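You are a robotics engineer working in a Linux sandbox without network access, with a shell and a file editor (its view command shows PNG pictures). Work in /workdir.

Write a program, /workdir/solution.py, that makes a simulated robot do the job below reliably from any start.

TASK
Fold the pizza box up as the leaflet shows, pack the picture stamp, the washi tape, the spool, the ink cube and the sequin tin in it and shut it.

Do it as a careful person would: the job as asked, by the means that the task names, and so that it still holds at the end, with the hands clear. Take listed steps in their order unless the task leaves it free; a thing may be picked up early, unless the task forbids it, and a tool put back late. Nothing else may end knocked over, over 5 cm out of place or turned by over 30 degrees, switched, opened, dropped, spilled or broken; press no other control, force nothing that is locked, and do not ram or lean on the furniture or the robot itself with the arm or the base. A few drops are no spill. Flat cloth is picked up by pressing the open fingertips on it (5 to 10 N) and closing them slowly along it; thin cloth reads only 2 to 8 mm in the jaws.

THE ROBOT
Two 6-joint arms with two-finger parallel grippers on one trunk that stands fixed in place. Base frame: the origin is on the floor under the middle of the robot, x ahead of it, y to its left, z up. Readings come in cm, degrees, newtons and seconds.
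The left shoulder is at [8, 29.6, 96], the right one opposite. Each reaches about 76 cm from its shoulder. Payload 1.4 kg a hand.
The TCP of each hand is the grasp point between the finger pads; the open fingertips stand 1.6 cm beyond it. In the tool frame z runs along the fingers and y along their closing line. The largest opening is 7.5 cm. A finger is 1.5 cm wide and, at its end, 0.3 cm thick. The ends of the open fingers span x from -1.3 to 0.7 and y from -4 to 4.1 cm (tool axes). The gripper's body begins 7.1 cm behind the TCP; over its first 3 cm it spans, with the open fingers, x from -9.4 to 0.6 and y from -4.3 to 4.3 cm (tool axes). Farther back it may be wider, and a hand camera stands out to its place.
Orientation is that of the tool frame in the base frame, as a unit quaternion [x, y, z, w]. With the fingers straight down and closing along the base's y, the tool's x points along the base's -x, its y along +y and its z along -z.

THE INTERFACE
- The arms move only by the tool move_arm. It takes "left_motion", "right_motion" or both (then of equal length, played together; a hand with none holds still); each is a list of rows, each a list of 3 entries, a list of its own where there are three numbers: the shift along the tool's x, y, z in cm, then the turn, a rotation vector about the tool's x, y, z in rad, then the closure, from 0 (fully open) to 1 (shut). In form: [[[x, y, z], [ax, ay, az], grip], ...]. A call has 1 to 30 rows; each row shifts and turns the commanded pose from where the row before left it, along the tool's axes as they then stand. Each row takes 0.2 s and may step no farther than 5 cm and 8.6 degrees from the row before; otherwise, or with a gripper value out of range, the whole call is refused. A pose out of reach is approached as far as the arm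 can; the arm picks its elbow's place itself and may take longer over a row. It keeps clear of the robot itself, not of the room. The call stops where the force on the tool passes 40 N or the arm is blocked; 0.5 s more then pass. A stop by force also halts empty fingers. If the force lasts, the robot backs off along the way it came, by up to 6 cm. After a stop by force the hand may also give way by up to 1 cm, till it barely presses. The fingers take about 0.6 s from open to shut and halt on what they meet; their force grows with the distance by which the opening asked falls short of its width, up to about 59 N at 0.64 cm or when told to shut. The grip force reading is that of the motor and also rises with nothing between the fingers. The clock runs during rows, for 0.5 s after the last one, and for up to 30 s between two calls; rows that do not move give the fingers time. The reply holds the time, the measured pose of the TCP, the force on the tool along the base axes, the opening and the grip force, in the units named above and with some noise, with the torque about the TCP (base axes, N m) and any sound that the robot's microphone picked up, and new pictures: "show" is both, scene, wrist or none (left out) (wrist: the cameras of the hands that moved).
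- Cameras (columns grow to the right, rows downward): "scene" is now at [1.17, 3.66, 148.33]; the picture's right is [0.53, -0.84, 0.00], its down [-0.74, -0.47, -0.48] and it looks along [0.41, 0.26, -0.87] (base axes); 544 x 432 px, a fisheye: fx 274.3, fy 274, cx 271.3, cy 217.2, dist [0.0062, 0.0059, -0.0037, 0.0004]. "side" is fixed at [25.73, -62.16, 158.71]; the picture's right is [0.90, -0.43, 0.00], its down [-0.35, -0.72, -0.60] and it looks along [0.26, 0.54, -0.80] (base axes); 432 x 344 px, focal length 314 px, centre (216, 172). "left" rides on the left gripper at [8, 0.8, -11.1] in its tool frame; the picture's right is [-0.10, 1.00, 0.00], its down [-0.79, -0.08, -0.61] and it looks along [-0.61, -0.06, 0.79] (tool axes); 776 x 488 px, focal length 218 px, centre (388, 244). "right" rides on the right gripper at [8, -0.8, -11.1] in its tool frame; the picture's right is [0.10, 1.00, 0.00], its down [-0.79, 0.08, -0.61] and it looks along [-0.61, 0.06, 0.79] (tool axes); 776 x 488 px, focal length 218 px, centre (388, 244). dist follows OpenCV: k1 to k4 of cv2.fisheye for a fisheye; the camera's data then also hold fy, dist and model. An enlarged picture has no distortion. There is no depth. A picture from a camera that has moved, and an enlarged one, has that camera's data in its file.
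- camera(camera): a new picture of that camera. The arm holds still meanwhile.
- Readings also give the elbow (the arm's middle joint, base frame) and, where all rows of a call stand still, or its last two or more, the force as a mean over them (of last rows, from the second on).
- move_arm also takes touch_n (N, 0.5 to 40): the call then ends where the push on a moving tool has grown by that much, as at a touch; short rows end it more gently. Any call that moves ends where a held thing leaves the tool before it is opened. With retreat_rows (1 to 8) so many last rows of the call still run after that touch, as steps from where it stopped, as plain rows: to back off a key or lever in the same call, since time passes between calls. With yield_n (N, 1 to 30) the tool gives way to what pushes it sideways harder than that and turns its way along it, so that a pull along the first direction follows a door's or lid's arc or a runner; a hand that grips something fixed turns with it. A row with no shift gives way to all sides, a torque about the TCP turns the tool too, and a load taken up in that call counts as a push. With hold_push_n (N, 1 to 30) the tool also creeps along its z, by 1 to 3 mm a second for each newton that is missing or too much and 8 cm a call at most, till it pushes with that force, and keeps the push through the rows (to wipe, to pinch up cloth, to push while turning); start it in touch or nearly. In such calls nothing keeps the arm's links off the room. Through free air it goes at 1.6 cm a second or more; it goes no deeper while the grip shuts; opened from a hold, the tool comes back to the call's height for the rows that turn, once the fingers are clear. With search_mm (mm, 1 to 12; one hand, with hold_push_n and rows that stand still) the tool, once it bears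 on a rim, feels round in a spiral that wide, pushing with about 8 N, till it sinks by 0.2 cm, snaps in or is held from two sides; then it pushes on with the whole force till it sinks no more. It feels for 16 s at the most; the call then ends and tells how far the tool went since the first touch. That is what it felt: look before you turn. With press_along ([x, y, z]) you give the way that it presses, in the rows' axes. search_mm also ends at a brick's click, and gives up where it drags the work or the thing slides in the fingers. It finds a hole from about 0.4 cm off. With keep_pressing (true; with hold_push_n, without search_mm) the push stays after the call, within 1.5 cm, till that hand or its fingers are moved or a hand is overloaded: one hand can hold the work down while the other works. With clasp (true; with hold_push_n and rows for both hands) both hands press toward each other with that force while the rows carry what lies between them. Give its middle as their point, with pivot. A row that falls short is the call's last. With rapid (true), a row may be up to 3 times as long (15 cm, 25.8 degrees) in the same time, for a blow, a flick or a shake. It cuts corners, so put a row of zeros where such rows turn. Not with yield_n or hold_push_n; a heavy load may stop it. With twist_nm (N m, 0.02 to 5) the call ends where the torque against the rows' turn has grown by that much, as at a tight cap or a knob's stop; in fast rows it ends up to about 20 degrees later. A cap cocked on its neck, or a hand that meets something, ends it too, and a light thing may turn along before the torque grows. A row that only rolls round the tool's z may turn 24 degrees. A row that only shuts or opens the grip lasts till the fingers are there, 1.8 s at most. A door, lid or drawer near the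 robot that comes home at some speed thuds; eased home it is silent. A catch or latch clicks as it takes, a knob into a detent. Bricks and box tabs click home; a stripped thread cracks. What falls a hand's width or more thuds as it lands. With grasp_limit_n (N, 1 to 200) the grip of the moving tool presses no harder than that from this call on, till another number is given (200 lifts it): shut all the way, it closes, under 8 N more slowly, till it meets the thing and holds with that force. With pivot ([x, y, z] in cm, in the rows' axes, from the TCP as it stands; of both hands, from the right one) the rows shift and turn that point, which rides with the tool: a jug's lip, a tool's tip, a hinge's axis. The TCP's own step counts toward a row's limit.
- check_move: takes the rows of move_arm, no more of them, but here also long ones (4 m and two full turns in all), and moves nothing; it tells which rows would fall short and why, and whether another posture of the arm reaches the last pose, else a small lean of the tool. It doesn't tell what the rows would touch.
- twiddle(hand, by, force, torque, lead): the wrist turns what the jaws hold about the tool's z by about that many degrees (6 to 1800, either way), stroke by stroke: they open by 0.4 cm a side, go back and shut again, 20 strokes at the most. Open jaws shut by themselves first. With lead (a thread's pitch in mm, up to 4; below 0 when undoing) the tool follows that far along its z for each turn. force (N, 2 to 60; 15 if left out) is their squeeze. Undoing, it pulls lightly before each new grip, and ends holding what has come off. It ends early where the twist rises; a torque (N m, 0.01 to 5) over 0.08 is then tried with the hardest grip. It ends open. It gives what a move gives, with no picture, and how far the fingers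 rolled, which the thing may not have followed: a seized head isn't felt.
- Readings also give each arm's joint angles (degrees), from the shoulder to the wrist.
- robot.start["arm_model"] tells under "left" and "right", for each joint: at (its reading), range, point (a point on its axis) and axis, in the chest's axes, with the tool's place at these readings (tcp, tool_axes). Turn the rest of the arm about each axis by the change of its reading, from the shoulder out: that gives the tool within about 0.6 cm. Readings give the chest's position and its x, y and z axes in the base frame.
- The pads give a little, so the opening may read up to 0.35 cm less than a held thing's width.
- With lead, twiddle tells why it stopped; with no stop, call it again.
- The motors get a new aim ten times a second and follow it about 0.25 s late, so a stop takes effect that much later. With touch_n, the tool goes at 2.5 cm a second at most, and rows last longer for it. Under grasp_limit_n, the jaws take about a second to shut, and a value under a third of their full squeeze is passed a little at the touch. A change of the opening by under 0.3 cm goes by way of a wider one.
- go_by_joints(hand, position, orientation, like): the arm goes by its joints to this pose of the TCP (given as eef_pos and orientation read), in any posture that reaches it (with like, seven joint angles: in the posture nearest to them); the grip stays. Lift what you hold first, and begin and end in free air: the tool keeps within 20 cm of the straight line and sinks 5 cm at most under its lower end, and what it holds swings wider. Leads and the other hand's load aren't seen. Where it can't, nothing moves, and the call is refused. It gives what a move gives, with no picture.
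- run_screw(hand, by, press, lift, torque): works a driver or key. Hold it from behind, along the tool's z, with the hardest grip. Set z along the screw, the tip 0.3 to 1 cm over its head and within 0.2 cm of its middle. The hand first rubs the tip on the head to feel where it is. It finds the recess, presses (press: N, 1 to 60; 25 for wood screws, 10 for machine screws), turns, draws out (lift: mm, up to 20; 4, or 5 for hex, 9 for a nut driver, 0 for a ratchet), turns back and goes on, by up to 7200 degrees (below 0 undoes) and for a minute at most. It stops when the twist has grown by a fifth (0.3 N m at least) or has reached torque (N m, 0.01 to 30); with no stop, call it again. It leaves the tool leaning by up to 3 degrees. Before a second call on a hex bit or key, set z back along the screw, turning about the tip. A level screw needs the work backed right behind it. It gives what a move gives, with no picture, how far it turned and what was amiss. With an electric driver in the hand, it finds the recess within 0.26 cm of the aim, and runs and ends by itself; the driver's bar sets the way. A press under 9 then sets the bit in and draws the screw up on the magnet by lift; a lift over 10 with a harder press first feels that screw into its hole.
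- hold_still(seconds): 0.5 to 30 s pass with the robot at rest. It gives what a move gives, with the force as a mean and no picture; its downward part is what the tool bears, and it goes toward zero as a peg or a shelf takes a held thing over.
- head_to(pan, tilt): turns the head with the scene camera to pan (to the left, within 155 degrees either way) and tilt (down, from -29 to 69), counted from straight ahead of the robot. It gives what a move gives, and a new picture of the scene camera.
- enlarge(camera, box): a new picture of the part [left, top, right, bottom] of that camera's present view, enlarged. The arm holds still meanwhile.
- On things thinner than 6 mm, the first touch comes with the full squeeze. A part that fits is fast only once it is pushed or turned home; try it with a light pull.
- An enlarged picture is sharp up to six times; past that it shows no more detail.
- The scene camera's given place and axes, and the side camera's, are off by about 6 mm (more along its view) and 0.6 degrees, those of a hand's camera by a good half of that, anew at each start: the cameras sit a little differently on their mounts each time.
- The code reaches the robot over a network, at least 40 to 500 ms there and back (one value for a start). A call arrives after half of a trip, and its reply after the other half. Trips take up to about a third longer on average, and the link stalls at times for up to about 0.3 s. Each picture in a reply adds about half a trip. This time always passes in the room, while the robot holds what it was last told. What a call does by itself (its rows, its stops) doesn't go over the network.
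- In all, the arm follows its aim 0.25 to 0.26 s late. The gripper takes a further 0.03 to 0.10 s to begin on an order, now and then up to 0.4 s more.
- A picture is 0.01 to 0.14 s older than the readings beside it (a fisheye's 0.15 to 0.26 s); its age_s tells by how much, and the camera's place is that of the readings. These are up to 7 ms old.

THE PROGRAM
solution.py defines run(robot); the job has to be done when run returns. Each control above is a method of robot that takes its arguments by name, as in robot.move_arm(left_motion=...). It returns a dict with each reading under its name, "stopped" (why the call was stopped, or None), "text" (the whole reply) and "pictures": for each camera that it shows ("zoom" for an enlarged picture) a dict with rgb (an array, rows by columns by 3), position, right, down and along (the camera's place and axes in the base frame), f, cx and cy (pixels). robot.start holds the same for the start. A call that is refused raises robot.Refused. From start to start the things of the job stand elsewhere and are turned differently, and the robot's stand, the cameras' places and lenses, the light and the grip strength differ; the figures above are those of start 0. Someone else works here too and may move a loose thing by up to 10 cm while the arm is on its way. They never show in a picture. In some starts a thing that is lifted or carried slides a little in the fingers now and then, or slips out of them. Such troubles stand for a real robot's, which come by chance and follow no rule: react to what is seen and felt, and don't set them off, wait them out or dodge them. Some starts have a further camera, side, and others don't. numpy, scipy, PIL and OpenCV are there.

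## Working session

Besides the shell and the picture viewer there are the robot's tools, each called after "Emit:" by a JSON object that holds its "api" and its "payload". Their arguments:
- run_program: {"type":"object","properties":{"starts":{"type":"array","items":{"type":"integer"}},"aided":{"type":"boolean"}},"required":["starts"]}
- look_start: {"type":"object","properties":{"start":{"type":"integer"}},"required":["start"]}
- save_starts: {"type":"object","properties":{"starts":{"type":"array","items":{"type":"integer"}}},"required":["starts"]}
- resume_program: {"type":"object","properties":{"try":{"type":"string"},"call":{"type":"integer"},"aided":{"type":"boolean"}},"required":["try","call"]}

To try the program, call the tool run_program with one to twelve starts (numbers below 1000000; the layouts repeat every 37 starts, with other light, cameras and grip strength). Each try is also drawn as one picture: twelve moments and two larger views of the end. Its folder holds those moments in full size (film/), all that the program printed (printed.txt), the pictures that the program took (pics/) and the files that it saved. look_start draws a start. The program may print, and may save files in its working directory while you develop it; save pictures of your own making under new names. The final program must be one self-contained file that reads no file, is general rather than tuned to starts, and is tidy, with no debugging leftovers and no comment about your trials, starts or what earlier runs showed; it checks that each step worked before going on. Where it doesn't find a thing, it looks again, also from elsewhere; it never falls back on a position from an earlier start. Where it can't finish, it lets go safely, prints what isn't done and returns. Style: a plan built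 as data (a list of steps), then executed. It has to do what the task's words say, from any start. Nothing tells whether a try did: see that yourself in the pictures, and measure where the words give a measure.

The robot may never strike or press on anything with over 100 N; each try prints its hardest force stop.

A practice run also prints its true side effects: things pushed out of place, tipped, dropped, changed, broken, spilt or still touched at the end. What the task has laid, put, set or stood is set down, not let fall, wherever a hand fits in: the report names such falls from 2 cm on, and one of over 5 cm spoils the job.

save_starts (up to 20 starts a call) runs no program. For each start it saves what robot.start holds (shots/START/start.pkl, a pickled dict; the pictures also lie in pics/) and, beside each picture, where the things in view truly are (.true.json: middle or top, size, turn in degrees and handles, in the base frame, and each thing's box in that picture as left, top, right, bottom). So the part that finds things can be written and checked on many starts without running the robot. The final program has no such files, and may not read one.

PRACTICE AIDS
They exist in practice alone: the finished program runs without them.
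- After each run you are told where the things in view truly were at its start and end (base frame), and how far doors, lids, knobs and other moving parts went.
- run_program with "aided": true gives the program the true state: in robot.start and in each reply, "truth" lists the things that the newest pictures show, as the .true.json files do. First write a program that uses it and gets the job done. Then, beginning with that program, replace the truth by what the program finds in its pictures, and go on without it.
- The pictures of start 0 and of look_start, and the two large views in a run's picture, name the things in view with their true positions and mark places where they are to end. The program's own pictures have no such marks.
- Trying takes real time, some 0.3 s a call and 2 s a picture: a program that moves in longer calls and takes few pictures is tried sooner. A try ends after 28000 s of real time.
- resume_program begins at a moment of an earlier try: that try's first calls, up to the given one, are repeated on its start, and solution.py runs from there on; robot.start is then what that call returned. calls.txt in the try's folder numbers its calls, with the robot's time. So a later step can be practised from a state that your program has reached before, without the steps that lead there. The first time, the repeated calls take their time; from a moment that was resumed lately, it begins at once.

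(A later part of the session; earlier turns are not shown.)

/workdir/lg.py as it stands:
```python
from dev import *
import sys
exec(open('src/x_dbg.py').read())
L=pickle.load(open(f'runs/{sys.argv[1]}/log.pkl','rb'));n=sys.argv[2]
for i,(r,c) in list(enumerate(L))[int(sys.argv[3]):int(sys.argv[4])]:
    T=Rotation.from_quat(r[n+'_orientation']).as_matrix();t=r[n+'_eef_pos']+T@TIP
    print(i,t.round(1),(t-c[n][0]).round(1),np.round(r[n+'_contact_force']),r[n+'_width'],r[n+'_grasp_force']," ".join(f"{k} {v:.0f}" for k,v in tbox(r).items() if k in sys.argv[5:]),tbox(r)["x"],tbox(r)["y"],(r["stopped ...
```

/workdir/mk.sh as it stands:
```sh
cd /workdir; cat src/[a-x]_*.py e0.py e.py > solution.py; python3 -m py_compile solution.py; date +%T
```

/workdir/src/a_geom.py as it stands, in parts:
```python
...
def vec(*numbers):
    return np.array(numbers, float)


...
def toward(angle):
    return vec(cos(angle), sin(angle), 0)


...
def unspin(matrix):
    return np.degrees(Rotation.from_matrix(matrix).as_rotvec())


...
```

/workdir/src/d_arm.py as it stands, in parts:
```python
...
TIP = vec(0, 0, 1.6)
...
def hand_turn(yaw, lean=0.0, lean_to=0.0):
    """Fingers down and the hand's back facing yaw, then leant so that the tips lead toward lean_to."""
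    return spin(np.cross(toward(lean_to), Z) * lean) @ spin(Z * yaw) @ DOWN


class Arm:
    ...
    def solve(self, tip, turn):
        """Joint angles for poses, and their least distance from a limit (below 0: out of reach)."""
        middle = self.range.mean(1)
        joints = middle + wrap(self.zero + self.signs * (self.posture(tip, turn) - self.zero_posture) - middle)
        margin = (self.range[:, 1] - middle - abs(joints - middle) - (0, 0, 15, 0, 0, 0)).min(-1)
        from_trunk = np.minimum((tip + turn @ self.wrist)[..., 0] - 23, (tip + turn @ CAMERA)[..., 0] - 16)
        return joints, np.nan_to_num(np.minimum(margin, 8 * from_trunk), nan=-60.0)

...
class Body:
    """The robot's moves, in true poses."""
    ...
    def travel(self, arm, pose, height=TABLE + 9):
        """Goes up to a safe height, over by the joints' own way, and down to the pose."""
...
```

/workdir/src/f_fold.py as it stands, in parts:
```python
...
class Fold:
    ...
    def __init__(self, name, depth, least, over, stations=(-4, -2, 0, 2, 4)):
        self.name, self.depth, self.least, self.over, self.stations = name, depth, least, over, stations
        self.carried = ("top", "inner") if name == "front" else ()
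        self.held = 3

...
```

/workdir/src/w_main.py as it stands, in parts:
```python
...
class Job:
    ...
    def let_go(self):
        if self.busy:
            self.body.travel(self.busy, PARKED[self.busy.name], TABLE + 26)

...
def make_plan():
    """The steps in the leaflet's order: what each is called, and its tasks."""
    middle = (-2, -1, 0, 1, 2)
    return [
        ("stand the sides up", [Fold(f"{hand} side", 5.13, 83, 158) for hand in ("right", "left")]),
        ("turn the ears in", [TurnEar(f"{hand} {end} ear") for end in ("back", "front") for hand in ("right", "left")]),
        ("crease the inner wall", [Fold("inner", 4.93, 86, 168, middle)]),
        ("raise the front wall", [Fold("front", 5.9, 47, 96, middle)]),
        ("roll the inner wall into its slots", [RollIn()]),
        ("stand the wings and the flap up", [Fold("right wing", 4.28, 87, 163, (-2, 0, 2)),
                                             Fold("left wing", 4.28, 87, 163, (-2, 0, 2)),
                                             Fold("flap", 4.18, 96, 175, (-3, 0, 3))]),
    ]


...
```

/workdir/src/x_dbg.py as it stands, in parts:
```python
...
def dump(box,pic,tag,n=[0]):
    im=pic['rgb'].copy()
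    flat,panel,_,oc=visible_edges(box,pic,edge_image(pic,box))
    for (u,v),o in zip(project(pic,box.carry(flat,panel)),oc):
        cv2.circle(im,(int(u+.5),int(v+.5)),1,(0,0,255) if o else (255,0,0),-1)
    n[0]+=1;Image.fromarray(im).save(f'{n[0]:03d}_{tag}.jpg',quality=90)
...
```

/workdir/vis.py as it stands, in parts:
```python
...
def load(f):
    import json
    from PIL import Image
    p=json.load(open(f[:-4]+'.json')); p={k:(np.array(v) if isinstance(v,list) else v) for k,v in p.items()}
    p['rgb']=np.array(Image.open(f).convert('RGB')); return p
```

Emit:
{"api": "run_program", "payload": {"starts": [8,0], "aided": true}}

```text
start 8: the program ran to its end; ended at 270 s after 105 calls; force stops 0; side effects: none; picture: runs/035_start8/film.png
truly, at the start (base frame, cm): pizza box middle [39.3, -10.4, 74.1], turned 179.0 degrees; picture stamp middle [46.9, 28.5, 75.9], turned -79.0 degrees; pizza box inside top [39.3, -10.6, 74.3], turned 179.0 degrees; washi tape middle [56.1, 29.5, 75.7], turned -85.0 degrees; spool middle [52.2, 21.7, 76.3], turned -85.0 degrees; ink cube middle [42.6, 20.6, 75.8], turned -94.0 degrees; sequin tin middle [37.8, 27.6, 75.9], turned -85.0 degrees; pizza box right side middle [28.6, -10.2, 74.1], turned to -0.0 degrees (shut 90.0, open 0.0); pizza box right front ear middle [28.9, 1.1, 74.1], turned to -0.0 degrees (shut 90.0, open 0.0); pizza box front wall middle [39.6, 0.8, 74.1], turned to -0.0 degrees (shut 90.0, open 0.0); pizza box wall top middle [39.6, 3.7, 74.1], turned to -0.0 degrees (shut 90.0, open 0.0); pizza box right back ear middle [28.4, -21.4, 74.1], turned to 0.0 degrees (shut 90.0, open 0.0); pizza box inner wall middle [39.7, 6.6, 74.1], turned to -0.0 degrees (shut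 90.0, open 0.0); pizza box back wall middle [39.1, -21.6, 74.1], turned to -0.0 degrees (shut 90.0, open 0.0); pizza box left side middle [50.0, -10.6, 74.1], turned to -0.0 degrees (shut 90.0, open 0.0); pizza box left front ear middle [50.3, 0.6, 74.1], turned to -0.0 degrees (shut 90.0, open 0.0)
truly, at the end (base frame, cm): pizza box middle [42.3, -11.3, 74.1], turned 177.0 degrees; picture stamp middle [46.9, 28.5, 75.9], turned -79.0 degrees; pizza box inside top [42.3, -11.5, 74.3], turned 177.0 degrees; washi tape middle [56.1, 29.5, 75.7], turned -85.0 degrees; spool middle [52.2, 21.7, 76.3], turned -85.0 degrees; ink cube middle [42.6, 20.6, 75.8], turned -94.0 degrees; sequin tin middle [37.8, 27.6, 75.9], turned -85.0 degrees; pizza box right side middle [33.8, -10.9, 76.7], turned to 82.6 degrees (shut 90.0, open 0.0); pizza box right front ear middle [34.4, 0.4, 76.7], turned to 0.3 degrees (shut 90.0, open 0.0); pizza box right back ear middle [33.3, -22.0, 76.7], turned to 0.3 degrees (shut 90.0, open 0.0); pizza box front wall middle [42.8, -0.1, 74.2], turned to 0.2 degrees (shut 90.0, open 0.0); pizza box back wall middle [41.7, -22.5, 74.1], turned to 0.0 degrees (shut 90.0, open 0.0); pizza box wall top middle [43.0, 2.8, 74.2], turned to -0.0 degrees (shut 90.0, open 0.0); pizza box left side middle [53.0, -11.8, 74.2], turned to 0.1 degrees (shut 90.0, open 0.0); pizza box inner wall middle [43.1, 5.6, 74.2], turned to -0.0 degrees (shut 90.0, open 0.0); pizza box left front ear middle [53.5, -0.6, 74.2], turned to 0.3 degrees (shut 90.0, open 0.0)
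truly, parts that move: pizza box right side turns from 90 (shut) to 0 (open) degrees: -0 at the start, -0 to 139.1 on the way, 82.6 at the end; pizza box right front ear turns from 90 (shut) to 0 (open) degrees: -0 at the start, -9.4 to 0.3 on the way, 0.3 at the end; pizza box front wall turns from 90 (shut) to 0 (open) degrees: -0 at the start, -0 to 0.6 on the way, 0.2 at the end; pizza box wall top turns from 90 (shut) to 0 (open) degrees: -0 at the start, -0 to -0 on the way, -0 at the end; pizza box right back ear turns from 90 (shut) to 0 (open) degrees: 0 at the start, -9.4 to 0.3 on the way, 0.3 at the end; pizza box inner wall turns from 90 (shut) to 0 (open) degrees: -0 at the start, -0 to -0 on the way, -0 at the end; pizza box back wall turns from 90 (shut) to 0 (open) degrees: -0 at the start, -0 to 0.3 on the way, 0 at the end; pizza box left side turns from 90 (shut) to 0 (open) degrees: -0 at the start, -0 to 0.1 on the way, 0.1 at the end
room 23.5 [ 47.3  25.  -84.8]
mount right [ 0.27 -0.09 -0.42]
 L0 c3/1 t4 r m1.0 x 39.3 y -10.4 yaw 179
 L1 c12/9 t22 r m1.0 x 40.8 Rside 13
 L2 c18/14 t33 r m1.0 Rside 15
 L3 c24/19 t44 r m1.0 Rside 26
 L4 c30/24 t56 r m1.0 yaw 177 Rside 34
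 L5 c38/31 t72 r m0.9 x 41.4 y -10.9 Rside 65
 L6 c45/37 t85 r m0.9 Rside 76
 L7 c53/44 t104 r m0.9 Rside 80
 L8 c63/53 t135 r m0.9 Rside 82
 L9 c73/62 t168 r m0.9 x 41.9
stopped, as the right side did not come right in 12 attempts; not done: stand the sides up, turn the ears in, crease the inner wall, raise the front wall, roll the inner wall into its slots, stand the wings and the flap up
  !! 90 None ['right hand out of reach, approached as far as the arm can: row 5 (row 5: joint 4 at its end (1 is at']

start 0: the program ran to its end; ended at 412 s after 170 calls; force stops 1, the hardest at 40 N; side effects: none; picture: runs/035_start0/film.png
truly, at the start (base frame, cm): pizza box middle [50.9, -13.6, 74.1], turned 153.0 degrees; picture stamp middle [49.8, 21.5, 75.9], turned -59.0 degrees; pizza box inside top [50.9, -13.7, 74.3], turned 153.0 degrees; washi tape middle [58.1, 25.5, 75.7], turned -65.0 degrees; spool middle [57.0, 16.9, 76.3], turned -65.0 degrees; ink cube middle [48.4, 12.7, 75.8], turned -74.0 degrees; sequin tin middle [41.5, 17.6, 75.9], turned -65.0 degrees; goods board middle [51.3, 18.4, 74.4], turned -65.0 degrees; pizza box right side middle [41.4, -8.7, 74.1], turned to 0.0 degrees (shut 90.0, open 0.0); pizza box right back ear middle [36.3, -18.6, 74.1], turned to 0.0 degrees (shut 90.0, open 0.0); pizza box right front ear middle [46.6, 1.3, 74.1], turned to -0.0 degrees (shut 90.0, open 0.0); pizza box right lid wing middle [32.1, -28.9, 74.1], turned to 0.0 degrees (shut 90.0, open 0.0); pizza box back wall middle [45.8, -23.6, 74.1], turned to -0.0 degrees (shut 90.0, open 0.0); pizza box front wall middle [56.1, -3.6, 74.1], turned to -0.0 degrees (shut 90.0, open 0.0); pizza box inner wall middle [58.7,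 1.5, 74.1], turned to -0.0 degrees (shut 90.0, open 0.0); pizza box wall top middle [57.4, -1.1, 74.1], turned to -0.0 degrees (shut 90.0, open 0.0)
truly, at the end (base frame, cm): pizza box middle [45.4, -11.5, 74.2], turned 154.0 degrees; picture stamp middle [49.7, 22.1, 75.9], turned -61.0 degrees; pizza box inside top [45.3, -11.6, 74.3], turned 154.0 degrees; washi tape middle [58.1, 25.9, 75.7], turned -67.0 degrees; spool middle [56.7, 17.3, 76.3], turned -67.0 degrees; ink cube middle [48.0, 13.3, 75.8], turned -76.0 degrees; sequin tin middle [41.2, 18.4, 75.9], turned -67.0 degrees; pizza box left side middle [53.0, -15.2, 76.7], turned to 82.4 degrees (shut 90.0, open 0.0); pizza box left back ear middle [48.2, -25.2, 76.7], turned to -0.5 degrees (shut 90.0, open 0.0); pizza box left front ear middle [58.0, -5.1, 76.7], turned to -0.5 degrees (shut 90.0, open 0.0); pizza box right side middle [37.7, -7.7, 76.7], turned to 81.7 degrees (shut 90.0, open 0.0); goods board middle [51.0, 19.0, 74.4], turned -67.0 degrees; pizza box back wall middle [40.5, -21.6, 74.2], turned to -0.0 degrees (shut 90.0, open 0.0); pizza box front wall middle [50.3, -1.4, 74.2], turned to 0.9 degrees (shut 90.0, open 0.0); pizza box right back ear middle [32.9, -17.8, 76.7], turned to 0.4 degrees (shut 90.0, open 0.0); pizza box right front ear middle [42.7, 2.4, 76.7], turned to 0.4 degrees (shut 90.0, open 0.0)
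truly, parts that move: pizza box right side turns from 90 (shut) to 0 (open) degrees: 0 at the start, 0 to 139.7 on the way, 81.7 at the end; pizza box right back ear turns from 90 (shut) to 0 (open) degrees: 0 at the start, -10.5 to 0.5 on the way, 0.4 at the end; pizza box right front ear turns from 90 (shut) to 0 (open) degrees: -0 at the start, -10.5 to 0.5 on the way, 0.4 at the end; pizza box right lid wing turns from 90 (shut) to 0 (open) degrees: 0 at the start, 0 to 0 on the way, 0 at the end; pizza box back wall turns from 90 (shut) to 0 (open) degrees: -0 at the start, -0 to 0.3 on the way, -0 at the end; pizza box front wall turns from 90 (shut) to 0 (open) degrees: -0 at the start, -0 to 1 on the way, 0.9 at the end; pizza box inner wall turns from 90 (shut) to 0 (open) degrees: -0 at the start, -0 to 0.7 on the way, 0.7 at the end; pizza box wall top turns from 90 (shut) to 0 (open) degrees: -0 at the start, -0.1 to 0.8 on the way, 0.8 at the end
room 33 [ 51.3  18.4 -65.2]
mount right [ 0.21 -0.08 -0.5 ]
 L0 c3/1 t3 r m1.0 x 50.9 y -13.6 yaw 153
 L1 c12/9 t23 r m1.0 x 51.8 y -14.3 Rside 16
 L2 c18/14 t35 r m0.9 Rside 28
 L3 c24/19 t46 r m0.9 Rside 40
 L4 c32/26 t61 r m0.9 yaw 151 Rside 74
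 L5 c39/32 t76 r m0.9 Rside 80
 L7 c57/48 t127 r m0.9 x 52.4 Rside 83
 L10 c70/58 t151 r m0.9 x 50.6 y -13.8 Lside 9
 L12 c78/64 t164 r m0.9 Lside 23
 L13 c84/69 t175 r m0.8 Lside 34
  !! 72 stopped in row 7 (right hand): the force []
 L14 c93/77 t193 r m0.8 x 48.7 y -12.9 yaw 154
 L15 c101/84 t208 r m0.8 Lside 65
 L17 c110/91 t224 r m0.9 x 47.5 y -12.4 Lside 78
 L18 c118/98 t244 r m0.9 yaw 156 Lside 82
 L19 c128/107 t276 r m0.9 x 46.8
 L20 c138/116 t309 r m0.9 y -11.9
 L21 c148/125 t342 r m0.9 x 46.1
 L22 c158/134 t375 r m0.8 yaw 154
 L23 c168/143 t408 r m0.8 x 45.4
stopped, as the left side did not come right in 12 attempts; not done: stand the sides up, turn the ears in, crease the inner wall, raise the front wall, roll the inner wall into its slots, stand the wings and the flap up
  !! 144 None ['right hand out of reach, approached as far as the arm can: row 4 (row 4: joint 4 at its end (1 is at']
```

```bash
cd /workdir && sed -i 's/5.13, 83, 158)/5.13, 80.5, 150)/' src/w_main.py && sed -i 's/self.held = 3$/self.held = 9/' src/f_fold.py && sed -i 's/self.body.travel(self.busy, PARKED\[self.busy.name\], TABLE + 26)/self.body.travel(self.busy, PARKED[self.busy.name], TABLE + 20)/' src/w_main.py; sh mk.sh; python3 lg.py 035_start0 right 56 80 "left side"
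```

```text
15:07:17
56 [ 58.7 -22.6  75.6] [ 0.1 -0.   0.2] [-11.  -1.   1.] 7.45 0.0 left side 9 50.6 -13.8 
57 [ 59.3 -23.1  78.4] [ 0.  -0.2  0. ] [-2.  1.  1.] 7.45 0.1 left side 9 50.6 -13.8 
58 [ 59.5 -18.6  78.5] [0.  0.1 0.1] [8. 1. 1.] 7.45 0.1 left side 9 50.6 -13.8 
59 [ 59.4 -18.6  78.2] [-0.2  0.1 -0.1] [-4. -0.  1.] 7.45 0.2 left side 9 50.6 -13.8 
60 [ 58.4 -18.7  73.5] [0.9 1.5 2.3] [ 0. -2. 26.] 7.02 8.2 left side 9 50.6 -13.8 
61 [ 57.7 -18.5  74.5] [3.9 0.8 3.5] [-6. -0. 26.] 6.13 6.3 left side 49 50.6 -13.8 
62 [ 59.3 -18.8  75.4] [-0.1 -0.2  0. ] [-9. -0.  1.] 7.51 0.1 left side 23 50.6 -13.8 
63 [ 59.1 -18.7  78.4] [-0.1 -0.2  0. ] [ 6.  1. -2.] 7.51 0.0 left side 23 50.6 -13.8 
64 [ 59.1 -18.5  78.5] [-0.1 -0.2  0.1] [-2.  0. -1.] 7.51 0.0 left side 23 50.6 -13.8 
65 [ 58.1 -18.6  73.6] [0.9 1.3 2.2] [ 0. -2. 26.] 7.13 12.4 left side 23 50.7 -13.8 
66 [ 57.2 -18.3  74.4] [4.  0.5 3.4] [-6. -2. 26.] 5.65 5.4 left side 67 50.7 -13.8 
67 [ 59.  -18.3  75.5] [ 0.  -0.1  0. ] [-11.  -1.   1.] 7.5 0.0 left side 34 50.6 -13.8 
68 [ 58.8 -18.3  79.3] [ 0.  -0.3 -0.1] [ 5.  0. -2.] 7.5 0.1 left side 34 50.6 -13.8 
69 [ 58.9 -18.4  79.3] [-0.  -0.2 -0. ] [-2. -0. -0.] 7.5 0.0 left side 34 50.6 -13.8 
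70 [ 57.5 -18.5  73.6] [0.8 1.2 2.1] [-1. -3. 26.] 6.49 3.1 left side 40 50.7 -13.8 
71 [ 57.7 -17.9  75.3] [5.1 0.7 4.4] [-6. -2.  8.] 4.69 0.8 left side 66 49.6 -13.2 stopped in row 7 (
72 [ 57.2 -18.1  73.8] [4.1 0.6 2.6] [-2. -2. 26.] 4.72 5.1 left side 40 49.2 -13.0 
73 [ 57.  -17.8  74.4] [ 6.5 -0.2  4. ] [ 4. -4. 23.] 4.6 12.9 left side 49 49.2 -13.0 
74 [ 57.7 -18.3  74.3] [-1.1 -0.2 -1.2] [-9. -1.  1.] 7.51 0.0 left side 35 48.7 -12.9 
75 [ 55.1 -17.1  80.3] [-1.  -0.4 -1.2] [ 5.  1. -0.] 7.51 0.1 left side 35 48.7 -12.9 
76 [ 56.1 -16.5  81.5] [ 0.   0.2 -0. ] [ 7.  0. -2.] 7.51 0.0 left side 35 48.7 -12.9 
77 [ 57.1 -16.5  79.5] [0.  0.3 0.1] [-0.  0.  1.] 7.51 0.1 left side 35 48.7 -12.9 
78 [ 56.1 -16.5  73.8] [1.1 1.9 2.2] [ 0. -2. 23.] 6.44 2.2 left side 45 48.8 -12.9 
79 [ 54.8 -16.   74.3] [4.1 1.3 3.3] [-8. -3. 27.] 4.56 0.2 left side 93 48.8 -12.9 
```

Emit:
{"api": "run_program", "payload": {"starts": [8,0,14], "aided": true}}

```text
start 8: the program ran to its end; ended at 536 s after 246 calls; force stops 0; side effects: none; picture: runs/036_start8/film.png
truly, at the start (base frame, cm): pizza box middle [39.3, -10.4, 74.1], turned 179.0 degrees; picture stamp middle [46.9, 28.5, 75.9], turned -79.0 degrees; pizza box inside top [39.3, -10.6, 74.3], turned 179.0 degrees; washi tape middle [56.1, 29.5, 75.7], turned -85.0 degrees; spool middle [52.2, 21.7, 76.3], turned -85.0 degrees; ink cube middle [42.6, 20.6, 75.8], turned -94.0 degrees; sequin tin middle [37.8, 27.6, 75.9], turned -85.0 degrees; pizza box right side middle [28.6, -10.2, 74.1], turned to -0.0 degrees (shut 90.0, open 0.0); pizza box right front ear middle [28.9, 1.1, 74.1], turned to -0.0 degrees (shut 90.0, open 0.0); pizza box front wall middle [39.6, 0.8, 74.1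], turned to -0.0 degrees (shut 90.0, open 0.0); pizza box wall top middle [39.6, 3.7, 74.1], turned to -0.0 degrees (shut 90.0, open 0.0); pizza box right back ear middle [28.4, -21.4, 74.1], turned to 0.0 degrees (shut 90.0, open 0.0); pizza box inner wall middle [39.7, 6.6, 74.1], turned to -0.0 degrees (shut 90.0, open 0.0); pizza box back wall middle [39.1, -21.6, 74.1], turned to -0.0 degrees (shut 90.0, open 0.0); pizza box left side middle [50.0, -10.6, 74.1], turned to -0.0 degrees (shut 90.0, open 0.0); pizza box left front ear middle [50.3, 0.6, 74.1], turned to -0.0 degrees (shut 90.0, open 0.0)
truly, at the end (base frame, cm): pizza box middle [33.3, -9.8, 74.2], turned 165.0 degrees; picture stamp middle [46.9, 28.5, 75.9], turned -79.0 degrees; pizza box inside top [33.2, -10.0, 74.3], turned 165.0 degrees; washi tape middle [56.1, 29.5, 75.7], turned -85.0 degrees; spool middle [52.2, 21.7, 76.3], turned -85.0 degrees; ink cube middle [42.6, 20.6, 75.8], turned -94.0 degrees; sequin tin middle [37.8, 27.6, 75.9], turned -85.0 degrees; pizza box lid flap middle [24.8, -40.8, 74.2], turned to 0.1 degrees (shut 90.0, open 0.0); pizza box left lid wing middle [36.8, -33.8, 74.2], turned to 0.3 degrees (shut 90.0, open 0.0); pizza box lid middle [27.5, -31.0, 74.1], turned to 0.1 degrees (shut 90.0, open 0.0); pizza box right lid wing middle [18.1, -28.7, 74.1], turned to -0.0 degrees (shut 90.0, open 0.0); pizza box left back ear middle [36.5, -19.9, 77.1], turned to 77.6 degrees (shut 90.0, open 0.0); pizza box back wall middle [30.3, -20.6, 74.2], turned to -0.1 degrees (shut 90.0, open 0.0); pizza box right back ear middle [25.2, -17.0, 77.2], turned to 75.1 degrees (shut 90.0, open 0.0); goods board middle [47.2, 25.1, 74.4], turned -85.0 degrees; pizza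 box left side middle [41.5, -12.0, 76.7], turned to 81.0 degrees (shut 90.0, open 0.0)
truly, parts that move: pizza box right side turns from 90 (shut) to 0 (open) degrees: -0 at the start, -0 to 137 on the way, 79 at the end; pizza box right front ear turns from 90 (shut) to 0 (open) degrees: -0 at the start, -5 to 139.4 on the way, 76.7 at the end; pizza box front wall turns from 90 (shut) to 0 (open) degrees: -0 at the start, -0.3 to 0.8 on the way, 0 at the end; pizza box wall top turns from 90 (shut) to 0 (open) degrees: -0 at the start, -0.1 to 14 on the way, 3.4 at the end; pizza box right back ear turns from 90 (shut) to 0 (open) degrees: 0 at the start, -4.9 to 139 on the way, 75.1 at the end; pizza box inner wall turns from 90 (shut) to 0 (open) degrees: -0 at the start, -0.1 to 119.2 on the way, 67.6 at the end; pizza box back wall turns from 90 (shut) to 0 (open) degrees: -0 at the start, -1.1 to 1.2 on the way, -0.1 at the end; pizza box left side turns from 90 (shut) to 0 (open) degrees: -0 at the start, -0 to 136.5 on the way, 81 at the end
room 23.5 [ 47.3  25.  -84.8]
mount right [ 0.28 -0.09 -0.42]
 L0 c3/1 t4 r m1.0 x 39.3 y -10.4 yaw 179
 L1 c12/9 t22 r m1.0 x 40.3 Rside 15
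 L3 c24/19 t45 r m1.0 Rside 26
 L4 c30/24 t56 r m0.9 Rside 37
 L5 c39/32 t78 r m0.9 x 40.8 Rside 69
 L6 c47/39 t97 r m0.9 Rside 81
 L8 c60/50 t119 r m1.0 Lside 6
 L9 c66/55 t131 r m1.0 Lside 19
 L10 c72/60 t142 r m1.0 Lside 30
 L12 c83/69 t166 r m0.9 Lside 68
 L13 c91/76 t186 r m0.9 x 39.4 Lside 78
 L14 c101/85 t219 r m0.9 x 38.8 y -10.9 Lside 81
done: stand the sides up
 L16 c109/91 t241 r m0.9 x 38.2 yaw -178 Rbear 75
 L18 c117/97 t260 r m0.8 x 44.6 y -6.1 yaw 145 Lbear 40
 L19 c123/102 t276 r m0.9 y -5.6 Lbear 78
  !! 103 None ['right hand out of reach, approached as far as the arm can: row 12 (row 12: joint 4 at its end (1 is ']
 L21 c132/109 t299 l m0.9 x 38.1 yaw 109 Rfear 45
 L23 c141/116 t323 r m0.8 y -6.1 Rfear 79
shift right (0, -1, 0) [ 38.  -6. 109.] [ 36.  -6. 169.]
  !! 122 None ['right hand out of reach, approached as far as the arm can: row 15 (row 15: joint 4 at its end (1 is ']
 L25 c150/123 t345 l m0.8 x 35.5 yaw 168
 L26 c156/128 t360 l m0.9 x 33.9 yaw 165 Lside 79 Lfear 50
 L27 c162/133 t376 l m0.9 y -7.3 Lside 81 Lfear 78
done: turn the ears in
mount left [-0.22  0.45 -0.03]
 L29 c174/142 t397 l m0.9 x 33.1 y -8.7 inner 7
 L30 c180/147 t408 l m0.8 inner 10
 L31 c186/152 t419 l m0.9 inner 12
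  !! 155 stopped in row 10 (left hand): the held  []
 L32 c193/158 t429 l m0.9 y -9.2 inner 14
 L33 c199/163 t440 l m0.8 top 2 Rside 79 Rfear 77
 L36 c217/178 t474 l m0.8 inner 19
 L37 c223/183 t486 l m0.9 inner 21
 L38 c229/188 t497 l m0.8 inner 24
 L39 c235/193 t508 l m0.9 y -9.8 inner 31
 L40 c244/201 t530 l m0.9 inner 68
stopped, as the inner did not come right in 12 attempts; not done: crease the inner wall, raise the front wall, roll the inner wall into its slots, stand the wings and the flap up

start 0: the program ran to its end; ended at 628 s after 316 calls; force stops 0; side effects: none; picture: runs/036_start0/film.png
truly, at the start (base frame, cm): pizza box middle [50.9, -13.6, 74.1], turned 153.0 degrees; picture stamp middle [49.8, 21.5, 75.9], turned -59.0 degrees; pizza box inside top [50.9, -13.7, 74.3], turned 153.0 degrees; washi tape middle [58.1, 25.5, 75.7], turned -65.0 degrees; spool middle [57.0, 16.9, 76.3], turned -65.0 degrees; ink cube middle [48.4, 12.7, 75.8], turned -74.0 degrees; sequin tin middle [41.5, 17.6, 75.9], turned -65.0 degrees; goods board middle [51.3, 18.4, 74.4], turned -65.0 degrees; pizza box right side middle [41.4, -8.7, 74.1], turned to 0.0 degrees (shut 90.0, open 0.0); pizza box right back ear middle [36.3, -18.6, 74.1], turned to 0.0 degrees (shut 90.0, open 0.0); pizza box right front ear middle [46.6, 1.3, 74.1], turned to -0.0 degrees (shut 90.0, open 0.0); pizza box right lid wing middle [32.1, -28.9, 74.1], turned to 0.0 degrees (shut 90.0, open 0.0); pizza box back wall middle [45.8, -23.6, 74.1], turned to -0.0 degrees (shut 90.0, open 0.0); pizza box front wall middle [56.1, -3.6, 74.1], turned to -0.0 degrees (shut 90.0, open 0.0); pizza box inner wall middle [58.7, 1.5, 74.1], turned to -0.0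 degrees (shut 90.0, open 0.0); pizza box wall top middle [57.4, -1.1, 74.1], turned to -0.0 degrees (shut 90.0, open 0.0)
truly, at the end (base frame, cm): pizza box middle [50.6, -44.2, 74.2], turned -166.0 degrees; picture stamp middle [49.8, 21.5, 75.9], turned -59.0 degrees; pizza box inside top [50.6, -44.4, 74.3], turned -166.0 degrees; washi tape middle [58.1, 25.5, 75.7], turned -65.0 degrees; spool middle [57.0, 16.9, 76.3], turned -65.0 degrees; ink cube middle [48.4, 12.7, 75.8], turned -74.0 degrees; sequin tin middle [41.5, 17.6, 75.9], turned -65.0 degrees; pizza box inner wall middle [47.6, -32.4, 79.1], turned to 92.5 degrees (shut 90.0, open 0.0); pizza box wall top middle [47.3, -31.2, 76.8], turned to 3.6 degrees (shut 90.0, open 0.0); pizza box right front ear middle [42.7, -37.0, 77.3], turned to 77.9 degrees (shut 90.0, open 0.0); pizza box left front ear middle [54.1, -34.0, 77.2], turned to 76.5 degrees (shut 90.0, open 0.0); pizza box front wall middle [47.9, -33.7, 75.4], turned to 29.3 degrees (shut 90.0, open 0.0); pizza box right side middle [42.2, -46.4, 76.7], turned to 77.7 degrees (shut 90.0, open 0.0); pizza box left side middle [59.0, -42.1, 76.7], turned to 78.0 degrees (shut 90.0, open 0.0); goods board middle [51.3, 18.4, 74.4], turned -65.0 degrees; pizza box right back ear middle [47.0, -54.3, 77.2], turned to 77.5 degrees (shut 90.0, open 0.0)
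truly, parts that move: pizza box right side turns from 90 (shut) to 0 (open) degrees: 0 at the start, 0 to 137.8 on the way, 77.7 at the end; pizza box right back ear turns from 90 (shut) to 0 (open) degrees: 0 at the start, -6.5 to 140.4 on the way, 77.5 at the end; pizza box right front ear turns from 90 (shut) to 0 (open) degrees: -0 at the start, -6.5 to 140.1 on the way, 77.9 at the end; pizza box right lid wing turns from 90 (shut) to 0 (open) degrees: 0 at the start, 0 to 0.1 on the way, 0.1 at the end; pizza box back wall turns from 90 (shut) to 0 (open) degrees: -0 at the start, -1.2 to 0.5 on the way, -1.2 at the end; pizza box front wall turns from 90 (shut) to 0 (open) degrees: -0 at the start, -0.2 to 95.5 on the way, 29.3 at the end; pizza box inner wall turns from 90 (shut) to 0 (open) degrees: -0 at the start, -0 to 154.7 on the way, 92.5 at the end; pizza box wall top turns from 90 (shut) to 0 (open) degrees: -0 at the start, -0.1 to 13.8 on the way, 3.6 at the end
room 33 [ 51.3  18.4 -65.2]
mount right [ 0.21 -0.08 -0.5 ]
 L0 c3/1 t3 r m1.0 x 50.9 y -13.6 yaw 153
 L1 c12/9 t23 r m0.9 x 51.8 y -14.3 Rside 15
 L2 c18/14 t35 r m0.9 Rside 28
 L3 c24/19 t46 r m0.9 Rside 40
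 L4 c33/27 t69 r m0.9 Rside 74
 L5 c41/34 t89 r m0.9 yaw 151 Rside 81
 L8 c54/44 t112 r m0.9 x 50.9 Lside 13
 L10 c62/50 t126 r m0.9 Lside 25
 L11 c68/55 t137 r m0.9 yaw 153 Lside 33
 L12 c77/63 t160 r m0.9 x 50.1 y -13.7 Lside 65
 L14 c87/71 t182 r m0.9 Lside 81
done: stand the sides up
 L16 c95/77 t200 r m0.8 y -12.8 yaw 151 Lbear 75
shift right (0, -1, 0) [ 50. -13. 151.] [ 46. -25. 181.]
 L18 c103/83 t219 r m0.9 x 46.7 y -24.8 yaw -180 Rside 80
 L19 c109/88 t234 r m0.9 x 45.9 Rside 82 Rbear 79
 L21 c117/94 t254 r m0.8 y -25.7 Rfear 77
 L23 c125/100 t274 r m0.9 x 47.2 y -28.9 yaw -166 Lfear 62
 L24 c131/105 t289 r m0.8 x 47.7 y -29.5 Lfear 78
done: turn the ears in
 L26 c142/114 t312 r m0.9 y -31.7 top 2 inner 7 Rfear 71
  !! 118 stopped in row 11 (right hand): the held []
 L28 c150/120 t323 r m0.9 x 48.3 inner 10 Rfear 79
 L30 c158/126 t336 r m0.8 inner 20
 L31 c165/132 t349 r m0.9 y -32.4 inner 26
 L32 c171/137 t361 r m0.9 inner 33
 L33 c180/145 t383 r m0.9 y -33.4 top 4 inner 69
 L35 c190/153 t405 r m0.9 inner 92
done: crease the inner wall
 L37 c201/162 t428 r m0.9 y -35.5 front 10
 L38 c207/167 t439 r m0.9 front 16
 L39 c213/172 t451 r m0.9 front 23 Lside 79
 L40 c219/177 t463 r m0.9 y -36.5
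 L41 c225/182 t475 r m0.9 y -37.3
 L42 c231/187 t487 r m0.9 x 48.8 front 26 Rside 80
 L43 c237/192 t499 r m0.9 y -37.9 front 31 Lside 77
 L44 c243/197 t510 r m0.9 front 38 Rside 77
 L45 c252/205 t532 r m0.9 front 55 inner 75 Lside 75
done: raise the front wall
  !! 216 stopped in row 1 (right hand): the held  []
 L47 c269/220 t556 r m0.9 x 50.6 y -44.2 front 24 top 2 inner 92 Lside 78 Lfear 76
 L48 c284/234 t578 r m0.9 front 30 top 4
stopped, as the inner wall did not come right in 4 attempts; not done: roll the inner wall into its slots, stand the wings and the flap up
  !! 263 None ['right hand out of reach, approached as far as the arm can: row 3 (row 3: joint 4 at its end (1 is at']

start 14: the program ran to its end; ended at 326 s after 159 calls; force stops 1, the hardest at 40 N; side effects: none; picture: runs/036_start14/film.png
truly, at the start (base frame, cm): pizza box middle [44.0, -9.5, 74.1], turned 153.0 degrees; picture stamp middle [36.2, 26.5, 75.9], turned -180.0 degrees; pizza box inside top [43.9, -9.7, 74.3], turned 153.0 degrees; washi tape middle [35.5, 17.3, 75.7], turned 174.0 degrees; spool middle [28.6, 22.7, 76.3], turned 174.0 degrees; ink cube middle [29.4, 32.2, 75.8], turned 165.0 degrees; sequin tin middle [37.1, 35.7, 75.9], turned 174.0 degrees; pizza box right side middle [34.4, -4.7, 74.1], turned to -0.0 degrees (shut 90.0, open 0.0); pizza box right back ear middle [29.4, -14.7, 74.1], turned to 0.0 degrees (shut 90.0, open 0.0); pizza box right front ear middle [39.4, 5.3, 74.1], turned to -0.0 degrees (shut 90.0, open 0.0); goods board middle [32.8, 26.8, 74.4], turned 174.0 degrees; pizza box back wall middle [38.9, -19.6, 74.1], turned to -0.0 degrees (shut 90.0, open 0.0); pizza box right lid wing middle [25.3, -25.1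, 74.1], turned to 0.0 degrees (shut 90.0, open 0.0); pizza box front wall middle [49.0, 0.5, 74.1], turned to -0.0 degrees (shut 90.0, open 0.0); pizza box wall top middle [50.3, 3.1, 74.1], turned to -0.0 degrees (shut 90.0, open 0.0); pizza box lid middle [34.2, -29.1, 74.1], turned to 0.0 degrees (shut 90.0, open 0.0)
truly, at the end (base frame, cm): pizza box middle [36.3, -10.8, 74.2], turned -177.0 degrees; picture stamp middle [36.2, 26.5, 75.9], turned -180.0 degrees; pizza box inside top [36.3, -11.0, 74.3], turned -177.0 degrees; spool middle [28.6, 22.7, 76.3], turned 174.0 degrees; ink cube middle [29.4, 32.2, 75.8], turned 165.0 degrees; sequin tin middle [37.1, 35.7, 75.9], turned 174.0 degrees; pizza box right side middle [27.9, -11.2, 76.7], turned to 82.9 degrees (shut 90.0, open 0.0); pizza box right back ear middle [28.3, -22.4, 76.7], turned to -3.0 degrees (shut 90.0, open 0.0); pizza box right front ear middle [30.2, -1.8, 77.0], turned to 71.2 degrees (shut 90.0, open 0.0); pizza box back wall middle [36.9, -22.0, 74.2], turned to -0.0 degrees (shut 90.0, open 0.0); pizza box left back ear middle [42.5, -19.4, 77.1], turned to 77.5 degrees (shut 90.0, open 0.0); pizza box front wall middle [35.8, 0.4, 74.2], turned to 0.4 degrees (shut 90.0, open 0.0); pizza box left side middle [44.8, -10.4, 76.7], turned to 81.4 degrees (shut 90.0, open 0.0); pizza box right lid wing middle [27.7, -33.5, 74.2], turned to 0.2 degrees (shut 90.0, open 0.0); pizza box lid middle [37.4, -32.7, 74.1], turned to 0.0 degrees (shut 90.0, open 0.0); pizza box wall top middle [35.6, 3.3, 74.2], turned to -0.0 degrees (shut 90.0, open 0.0)
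truly, parts that move: pizza box right side turns from 90 (shut) to 0 (open) degrees: -0 at the start, -0 to 142 on the way, 82.9 at the end; pizza box right back ear turns from 90 (shut) to 0 (open) degrees: 0 at the start, -16.2 to 0.1 on the way, -3 at the end; pizza box right front ear turns from 90 (shut) to 0 (open) degrees: -0 at the start, -16.3 to 137.6 on the way, 71.2 at the end; pizza box back wall turns from 90 (shut) to 0 (open) degrees: -0 at the start, -0.6 to 0.2 on the way, -0 at the end; pizza box right lid wing turns from 90 (shut) to 0 (open) degrees: 0 at the start, 0 to 0.2 on the way, 0.2 at the end; pizza box front wall turns from 90 (shut) to 0 (open) degrees: -0 at the start, -0 to 0.5 on the way, 0.4 at the end; pizza box wall top turns from 90 (shut) to 0 (open) degrees: -0 at the start, -0.1 to -0 on the way, -0 at the end; pizza box lid turns from 90 (shut) to 0 (open) degrees: 0 at the start, -0.1 to 0.1 on the way, 0 at the end

shift left (0, 1, 0) [ 45. -11. 153.] [ 35. -11. 183.]
  !! 98 None ['left hand out of reach, approached as far as the arm can: row 1 (row 1: joint 4 at its end (1 is at ']
  !! 103 None ['left hand out of reach, approached as far as the arm can: row 8 (row 8: joint 4 at its end (1 is at ']
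shift left (0, 1, 0) [ 45. -11. 153.] [ 35. -11. 183.]
  !! 105 None ['right hand out of reach, approached as far as the arm can: row 13 (row 13: joint 4 at its end (1 is ']
  !! 112 None ['right hand out of reach, approached as far as the arm can: row 8 (row 8: the arm would meet the othe']
  !! 113 None ['right hand out of reach, approached as far as the arm can: row 1 (row 1: the arm would meet the othe']
  !! 114 None ['right hand out of reach, approached as far as the arm can: row 5 (row 5: the arm would meet the othe']
  !! 115 None ['left hand out of reach, approached as far as the arm can: row 2 (row 2: the arm would meet the other']
  !! 116 None ['right hand out of reach, approached as far as the arm can: row 2 (row 2: the arm would meet the othe']
 L21 c139/116 t303 r m1.0 x 36.3 yaw -177
  !! 117 None ['right hand out of reach, approached as far as the arm can: row 1 (row 1: the arm would meet the othe']
  !! 118 None ['right hand out of reach, approached as far as the arm can: row 1 (row 1: the arm would meet the othe']
  !! 119 None ['right hand out of reach, approached as far as the arm can: row 1 (row 1: the arm would meet the othe']
  !! 122 None ['right hand out of reach, approached as far as the arm can: row 1 (row 1: the arm would meet the othe']
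  !! 123 None ['right hand out of reach, approached as far as the arm can: row 3 (row 3: the arm would meet the othe']
  !! 124 None ['right hand out of reach, approached as far as the arm can: row 1 (row 1: the arm would meet the othe']
  !! 127 None ['right hand out of reach, approached as far as the arm can: row 4 (row 4: the arm would meet the othe']
  !! 128 None ['right hand out of reach, approached as far as the arm can: row 1 (row 1: the arm would meet the othe']
  !! 129 None ['right hand out of reach, approached as far as the arm can: row 1 (row 1: the arm would meet the othe']
stopped, as the right back ear did not come right in 4 attempts; not done: turn the ears in, crease the inner wall, raise the front wall, roll the inner wall into its slots, stand the wings and the flap up
  !! 132 None ['right hand out of reach, approached as far as the arm can: row 1 (row 1: the arm would meet the othe']
```

```bash
cd /workdir && python3 lg.py 036_start0 right 196 220 front top inner "left side" "left front ear" | cut -c1-170; python3 - <<'EOF'
import pickle
L=pickle.load(open('/workdir/runs/036_start0/log.pkl','rb'))
print(L[215][0]['text'][:400])
EOF
```

```text
196 [ 46.1 -28.   83.8] [-0.1  0.2  0.1] [-2.  0. -2.] 7.5 0.1 front 38 top 2 inner 92 left side 76 left front ear 79 48.9 -38.1 
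197 [ 46.2 -28.2  83.9] [-0.   0.2  0.2] [0. 1. 0.] 7.5 0.0 front 38 top 2 inner 92 left side 76 left front ear 79 48.9 -38.1 
198 [ 46.2 -28.9  74. ] [ 0.1 -1.1  1.3] [ 3.  0. 20.] 6.53 1.5 front 42 top 2 inner 92 left side 76 left front ear 79 48.9 -38.1 
199 [ 46.4 -30.   75.3] [-1.2  1.2  2.1] [-2.  2. 19.] 4.93 0.1 front 87 top 2 inner 83 left side 76 left front ear 92 48.9 -38.1 
200 [ 46.4 -29.7  74.9] [-0.8  0.7  1.6] [ 6. -1. 18.] 4.95 0.1 front 78 top 2 inner 83 left side 76 left front ear 86 48.9 -38.1 
201 [ 46.6 -30.3  75.1] [-1.3  1.6  2.3] [-1.  2. 19.] 3.98 15.1 front 95 top 6 inner 74 left side 75 left front ear 114 48.9 -38.1 
202 [ 46.6 -30.3  75.1] [-1.3  1.6  2.3] [-0.  2. 19.] 3.99 14.7 front 96 top 6 inner 74 left side 75 left front ear 114 48.9 -38.1 
203 [ 46.2 -28.5  75.7] [-0.1  0.1  0.2] [-0.  0. -0.] 7.5 0.1 front 55 top 4 inner 75 left side 75 left front ear 79 48.9 -38.1 
204 [ 46.4 -29.2  84. ] [-0.1  0.2  0.2] [-3. -2. -1.] 7.5 0.0 front 55 top 4 inner 75 left side 75 left front ear 79 48.9 -38.1 
205 [ 45.8 -26.9  84.8] [-0.1  0.   0.2] [-0.  0. -3.] 6.39 0.0 front 55 top 4 inner 75 left side 75 left front ear 79 48.9 -38.1 
206 [ 46.  -27.2  82. ] [ 0.1 -0.   0.3] [6. 0. 0.] 4.31 0.0 front 55 top 4 inner 78 left side 75 left front ear 79 48.9 -38.1 
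207 [ 46.4 -29.3  81.1] [-0.1 -0.   0.2] [-1.  2.  2.] 3.88 0.0 front 57 top 4 inner 93 left side 75 left front ear 79 49.0 -38.8 
208 [ 47.  -31.1  80.8] [ 0.1 -0.1  0.2] [ 8.  0. -0.] 4.43 0.0 front 55 top 4 inner 93 left side 75 left front ear 79 49.2 -39.2 
209 [ 47.5 -32.7  80.4] [ 0.1 -0.   0.3] [-4.  1.  2.] 4.27 0.3 front 56 top 4 inner 95 left side 75 left front ear 79 49.2 -39.4 
210 [ 47.5 -32.9  80.1] [-0.1  0.4  0.7] [-4.  0.  8.] 3.91 0.6 front 58 top 4 inner 98 left side 75 left front ear 82 49.3 -39.4 
211 [ 47.4 -32.7  79.9] [-0.2  0.6  1.3] [ 5.  2. 21.] 3.11 1.2 front 60 top 4 inner 99 left side 75 left front ear 85 49.3 -39.4 
212 [ 47.1 -32.3  79.6] [-0.4  0.9  1.7] [ 0.  2. 26.] 2.87 1.6 front 57 top 4 inner 100 left side 76 left front ear 81 49.3 -39.4 
213 [ 47.2 -32.4  77.9] [-0.2  0.4  0.5] [-1.  1.  4.] 1.95 0.9 front 25 top 4 inner 104 left side 78 left front ear 76 50.2 -43.8 
214 [ 47.2 -31.9  77.3] [-0.1  0.5  0.3] [2. 1. 3.] 1.22 2.1 front 11 top 3 inner 101 left side 78 left front ear 76 50.4 -44.2 
215 [ 46.9 -30.7  77.2] [-0.3  1.4  0.3] [-1.  0.  0.] 0.51 0.2 front 14 top 2 inner 84 left side 78 left front ear 76 50.4 -44.1 stopped in row 1 (
216 [ 46.9 -30.8  76.8] [-0.4  1.5  0.2] [-4.  6.  2.] 0.27 35.8 front 12 top 1 inner 82 left side 78 left front ear 76 50.5 -44.2 
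217 [ 46.9 -30.7  75.9] [-0.4  1.5  0.3] [-1.  5.  2.] 0.27 35.5 front 2 top 2 inner 92 left side 78 left front ear 76 50.5 -44.2 
218 [ 47.5 -32.1  84.3] [ 0.2  0.2 -0.2] [-7. -0. -1.] 3.01 0.0 front 24 top 2 inner 92 left side 78 left front ear 76 50.6 -44.2 
219 [ 46.  -26.9  84.8] [0.1 0.  0. ] [ 4.  1. -0.] 3.21 0.1 front 24 top 2 inner 92 left side 78 left front ear 76 50.6 -44.2 
clock: 548.6
left_eef_pos: [37.07, 22.92, 95.41]
left_orientation: [0.002, 1.0, 0.002, -0.002]
left_contact_force: [0.4, -0.4, -0.7]
left_moment: [0.03, -0.02, -0.01]
left_width: 7.49
left_grasp_force: 0.2
left_joint angles: [11.4, 20.2, 0.0, 86.7, 73.4, 90.2, 11.2]
left_elbow: [16.81, 27.58, 120.75]
right_eef_pos: [46.98, -30.76, 78.75]
right_orientation: [-0.11, 0.993, 0.025, -0.014]
right_conta
```

View /workdir/runs/036_start0/film.png

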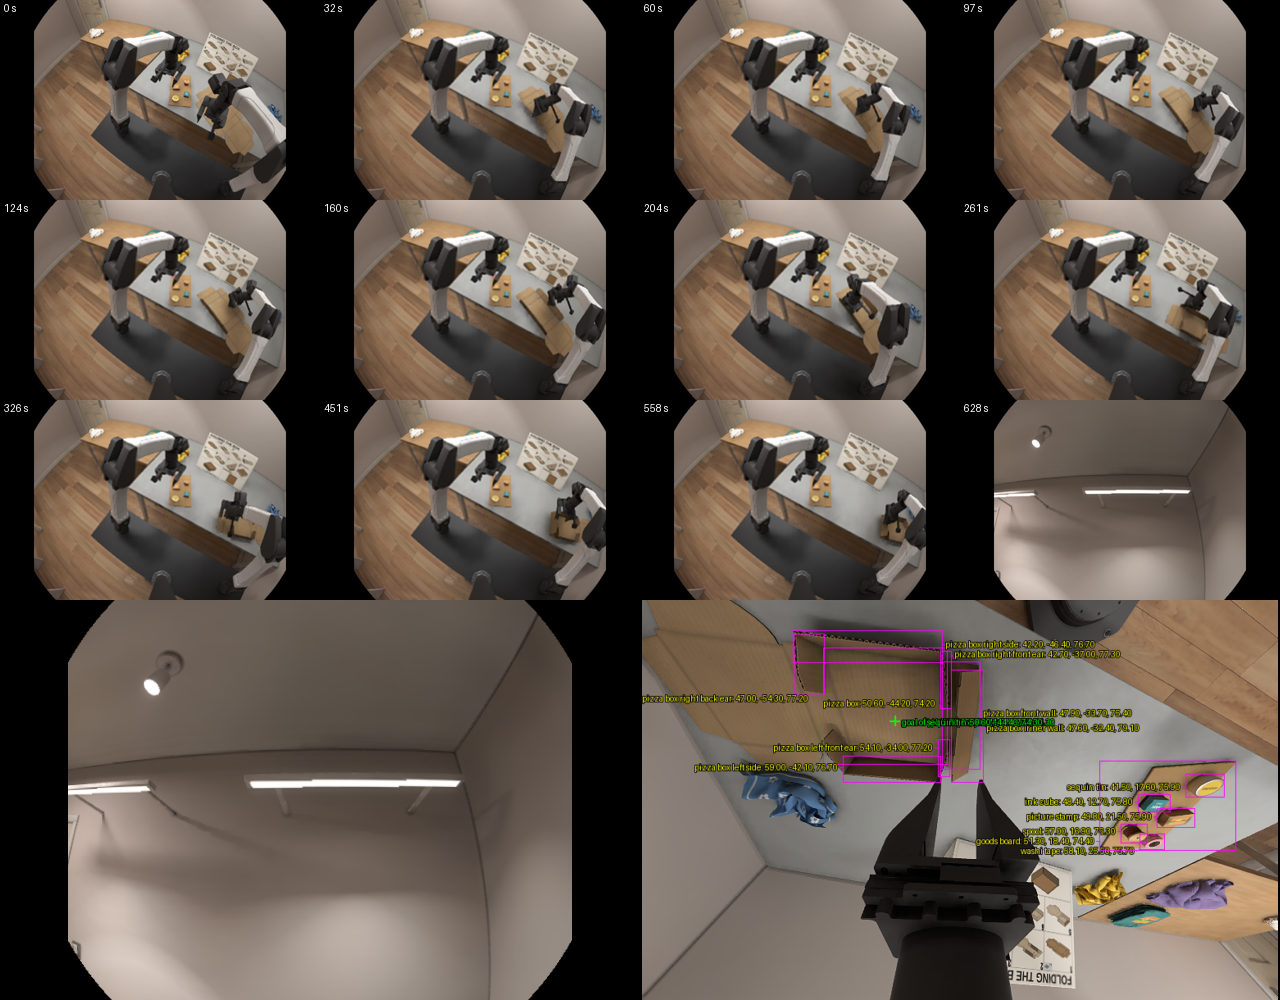

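```bash
cd /workdir
cp src/f_fold.py f_fold_036.py; cat > e.py <<'EOF'
def run(robot):
    b=Body(robot);rng=np.random.default_rng(1);out=[]
    b.travel(b.left,(vec(40,30,88),hand_turn(0),7.5))
    for k in range(16):
        while 1:
            y=rng.uniform(-80,140);P=(vec(rng.uniform(36,46),rng.uniform(-18,-6),84),hand_turn(y,rng.choice([0,0,25]),y),7.5)
            if b.right.solve(*P[:2])[1]>5: break
        b.travel(b.right,P)
        for j in range(12):
            while 1:
                y=rng.uniform(-140,80);R=hand_turn(y,rng.choice([0,0,25,35]),rng.choice([y,-90]));d=toward(rng.uniform(50,130))
                a,e=P[0]+32*d,P[0]+5*d
                if min(b.left.solve(a,R)[1],b.left.solve(P[0]+14*d,R)[1])>0: break
            L=b.left;T=L.turn
            rows=[[(T.T@(a-R@TIP-(L.tip-T@TIP))).tolist(),np.radians(unspin(T.T@R)).tolist(),0]]+[[(R.T@-d).tolist(),[0,0,0],0]]*27
            try: r=robot.check_move(left_motion=rows)
            except robot.Refused as x: print(x);continue
            out.append((b.right.tip,b.right.turn,b.right.joints,a,R,d,r['text']))
    pickle.dump(out,open('meet.pkl','wb'));robot.head_to(pan=0,tilt=-25)
EOF
sh mk.sh
```

```text
15:23:50
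```

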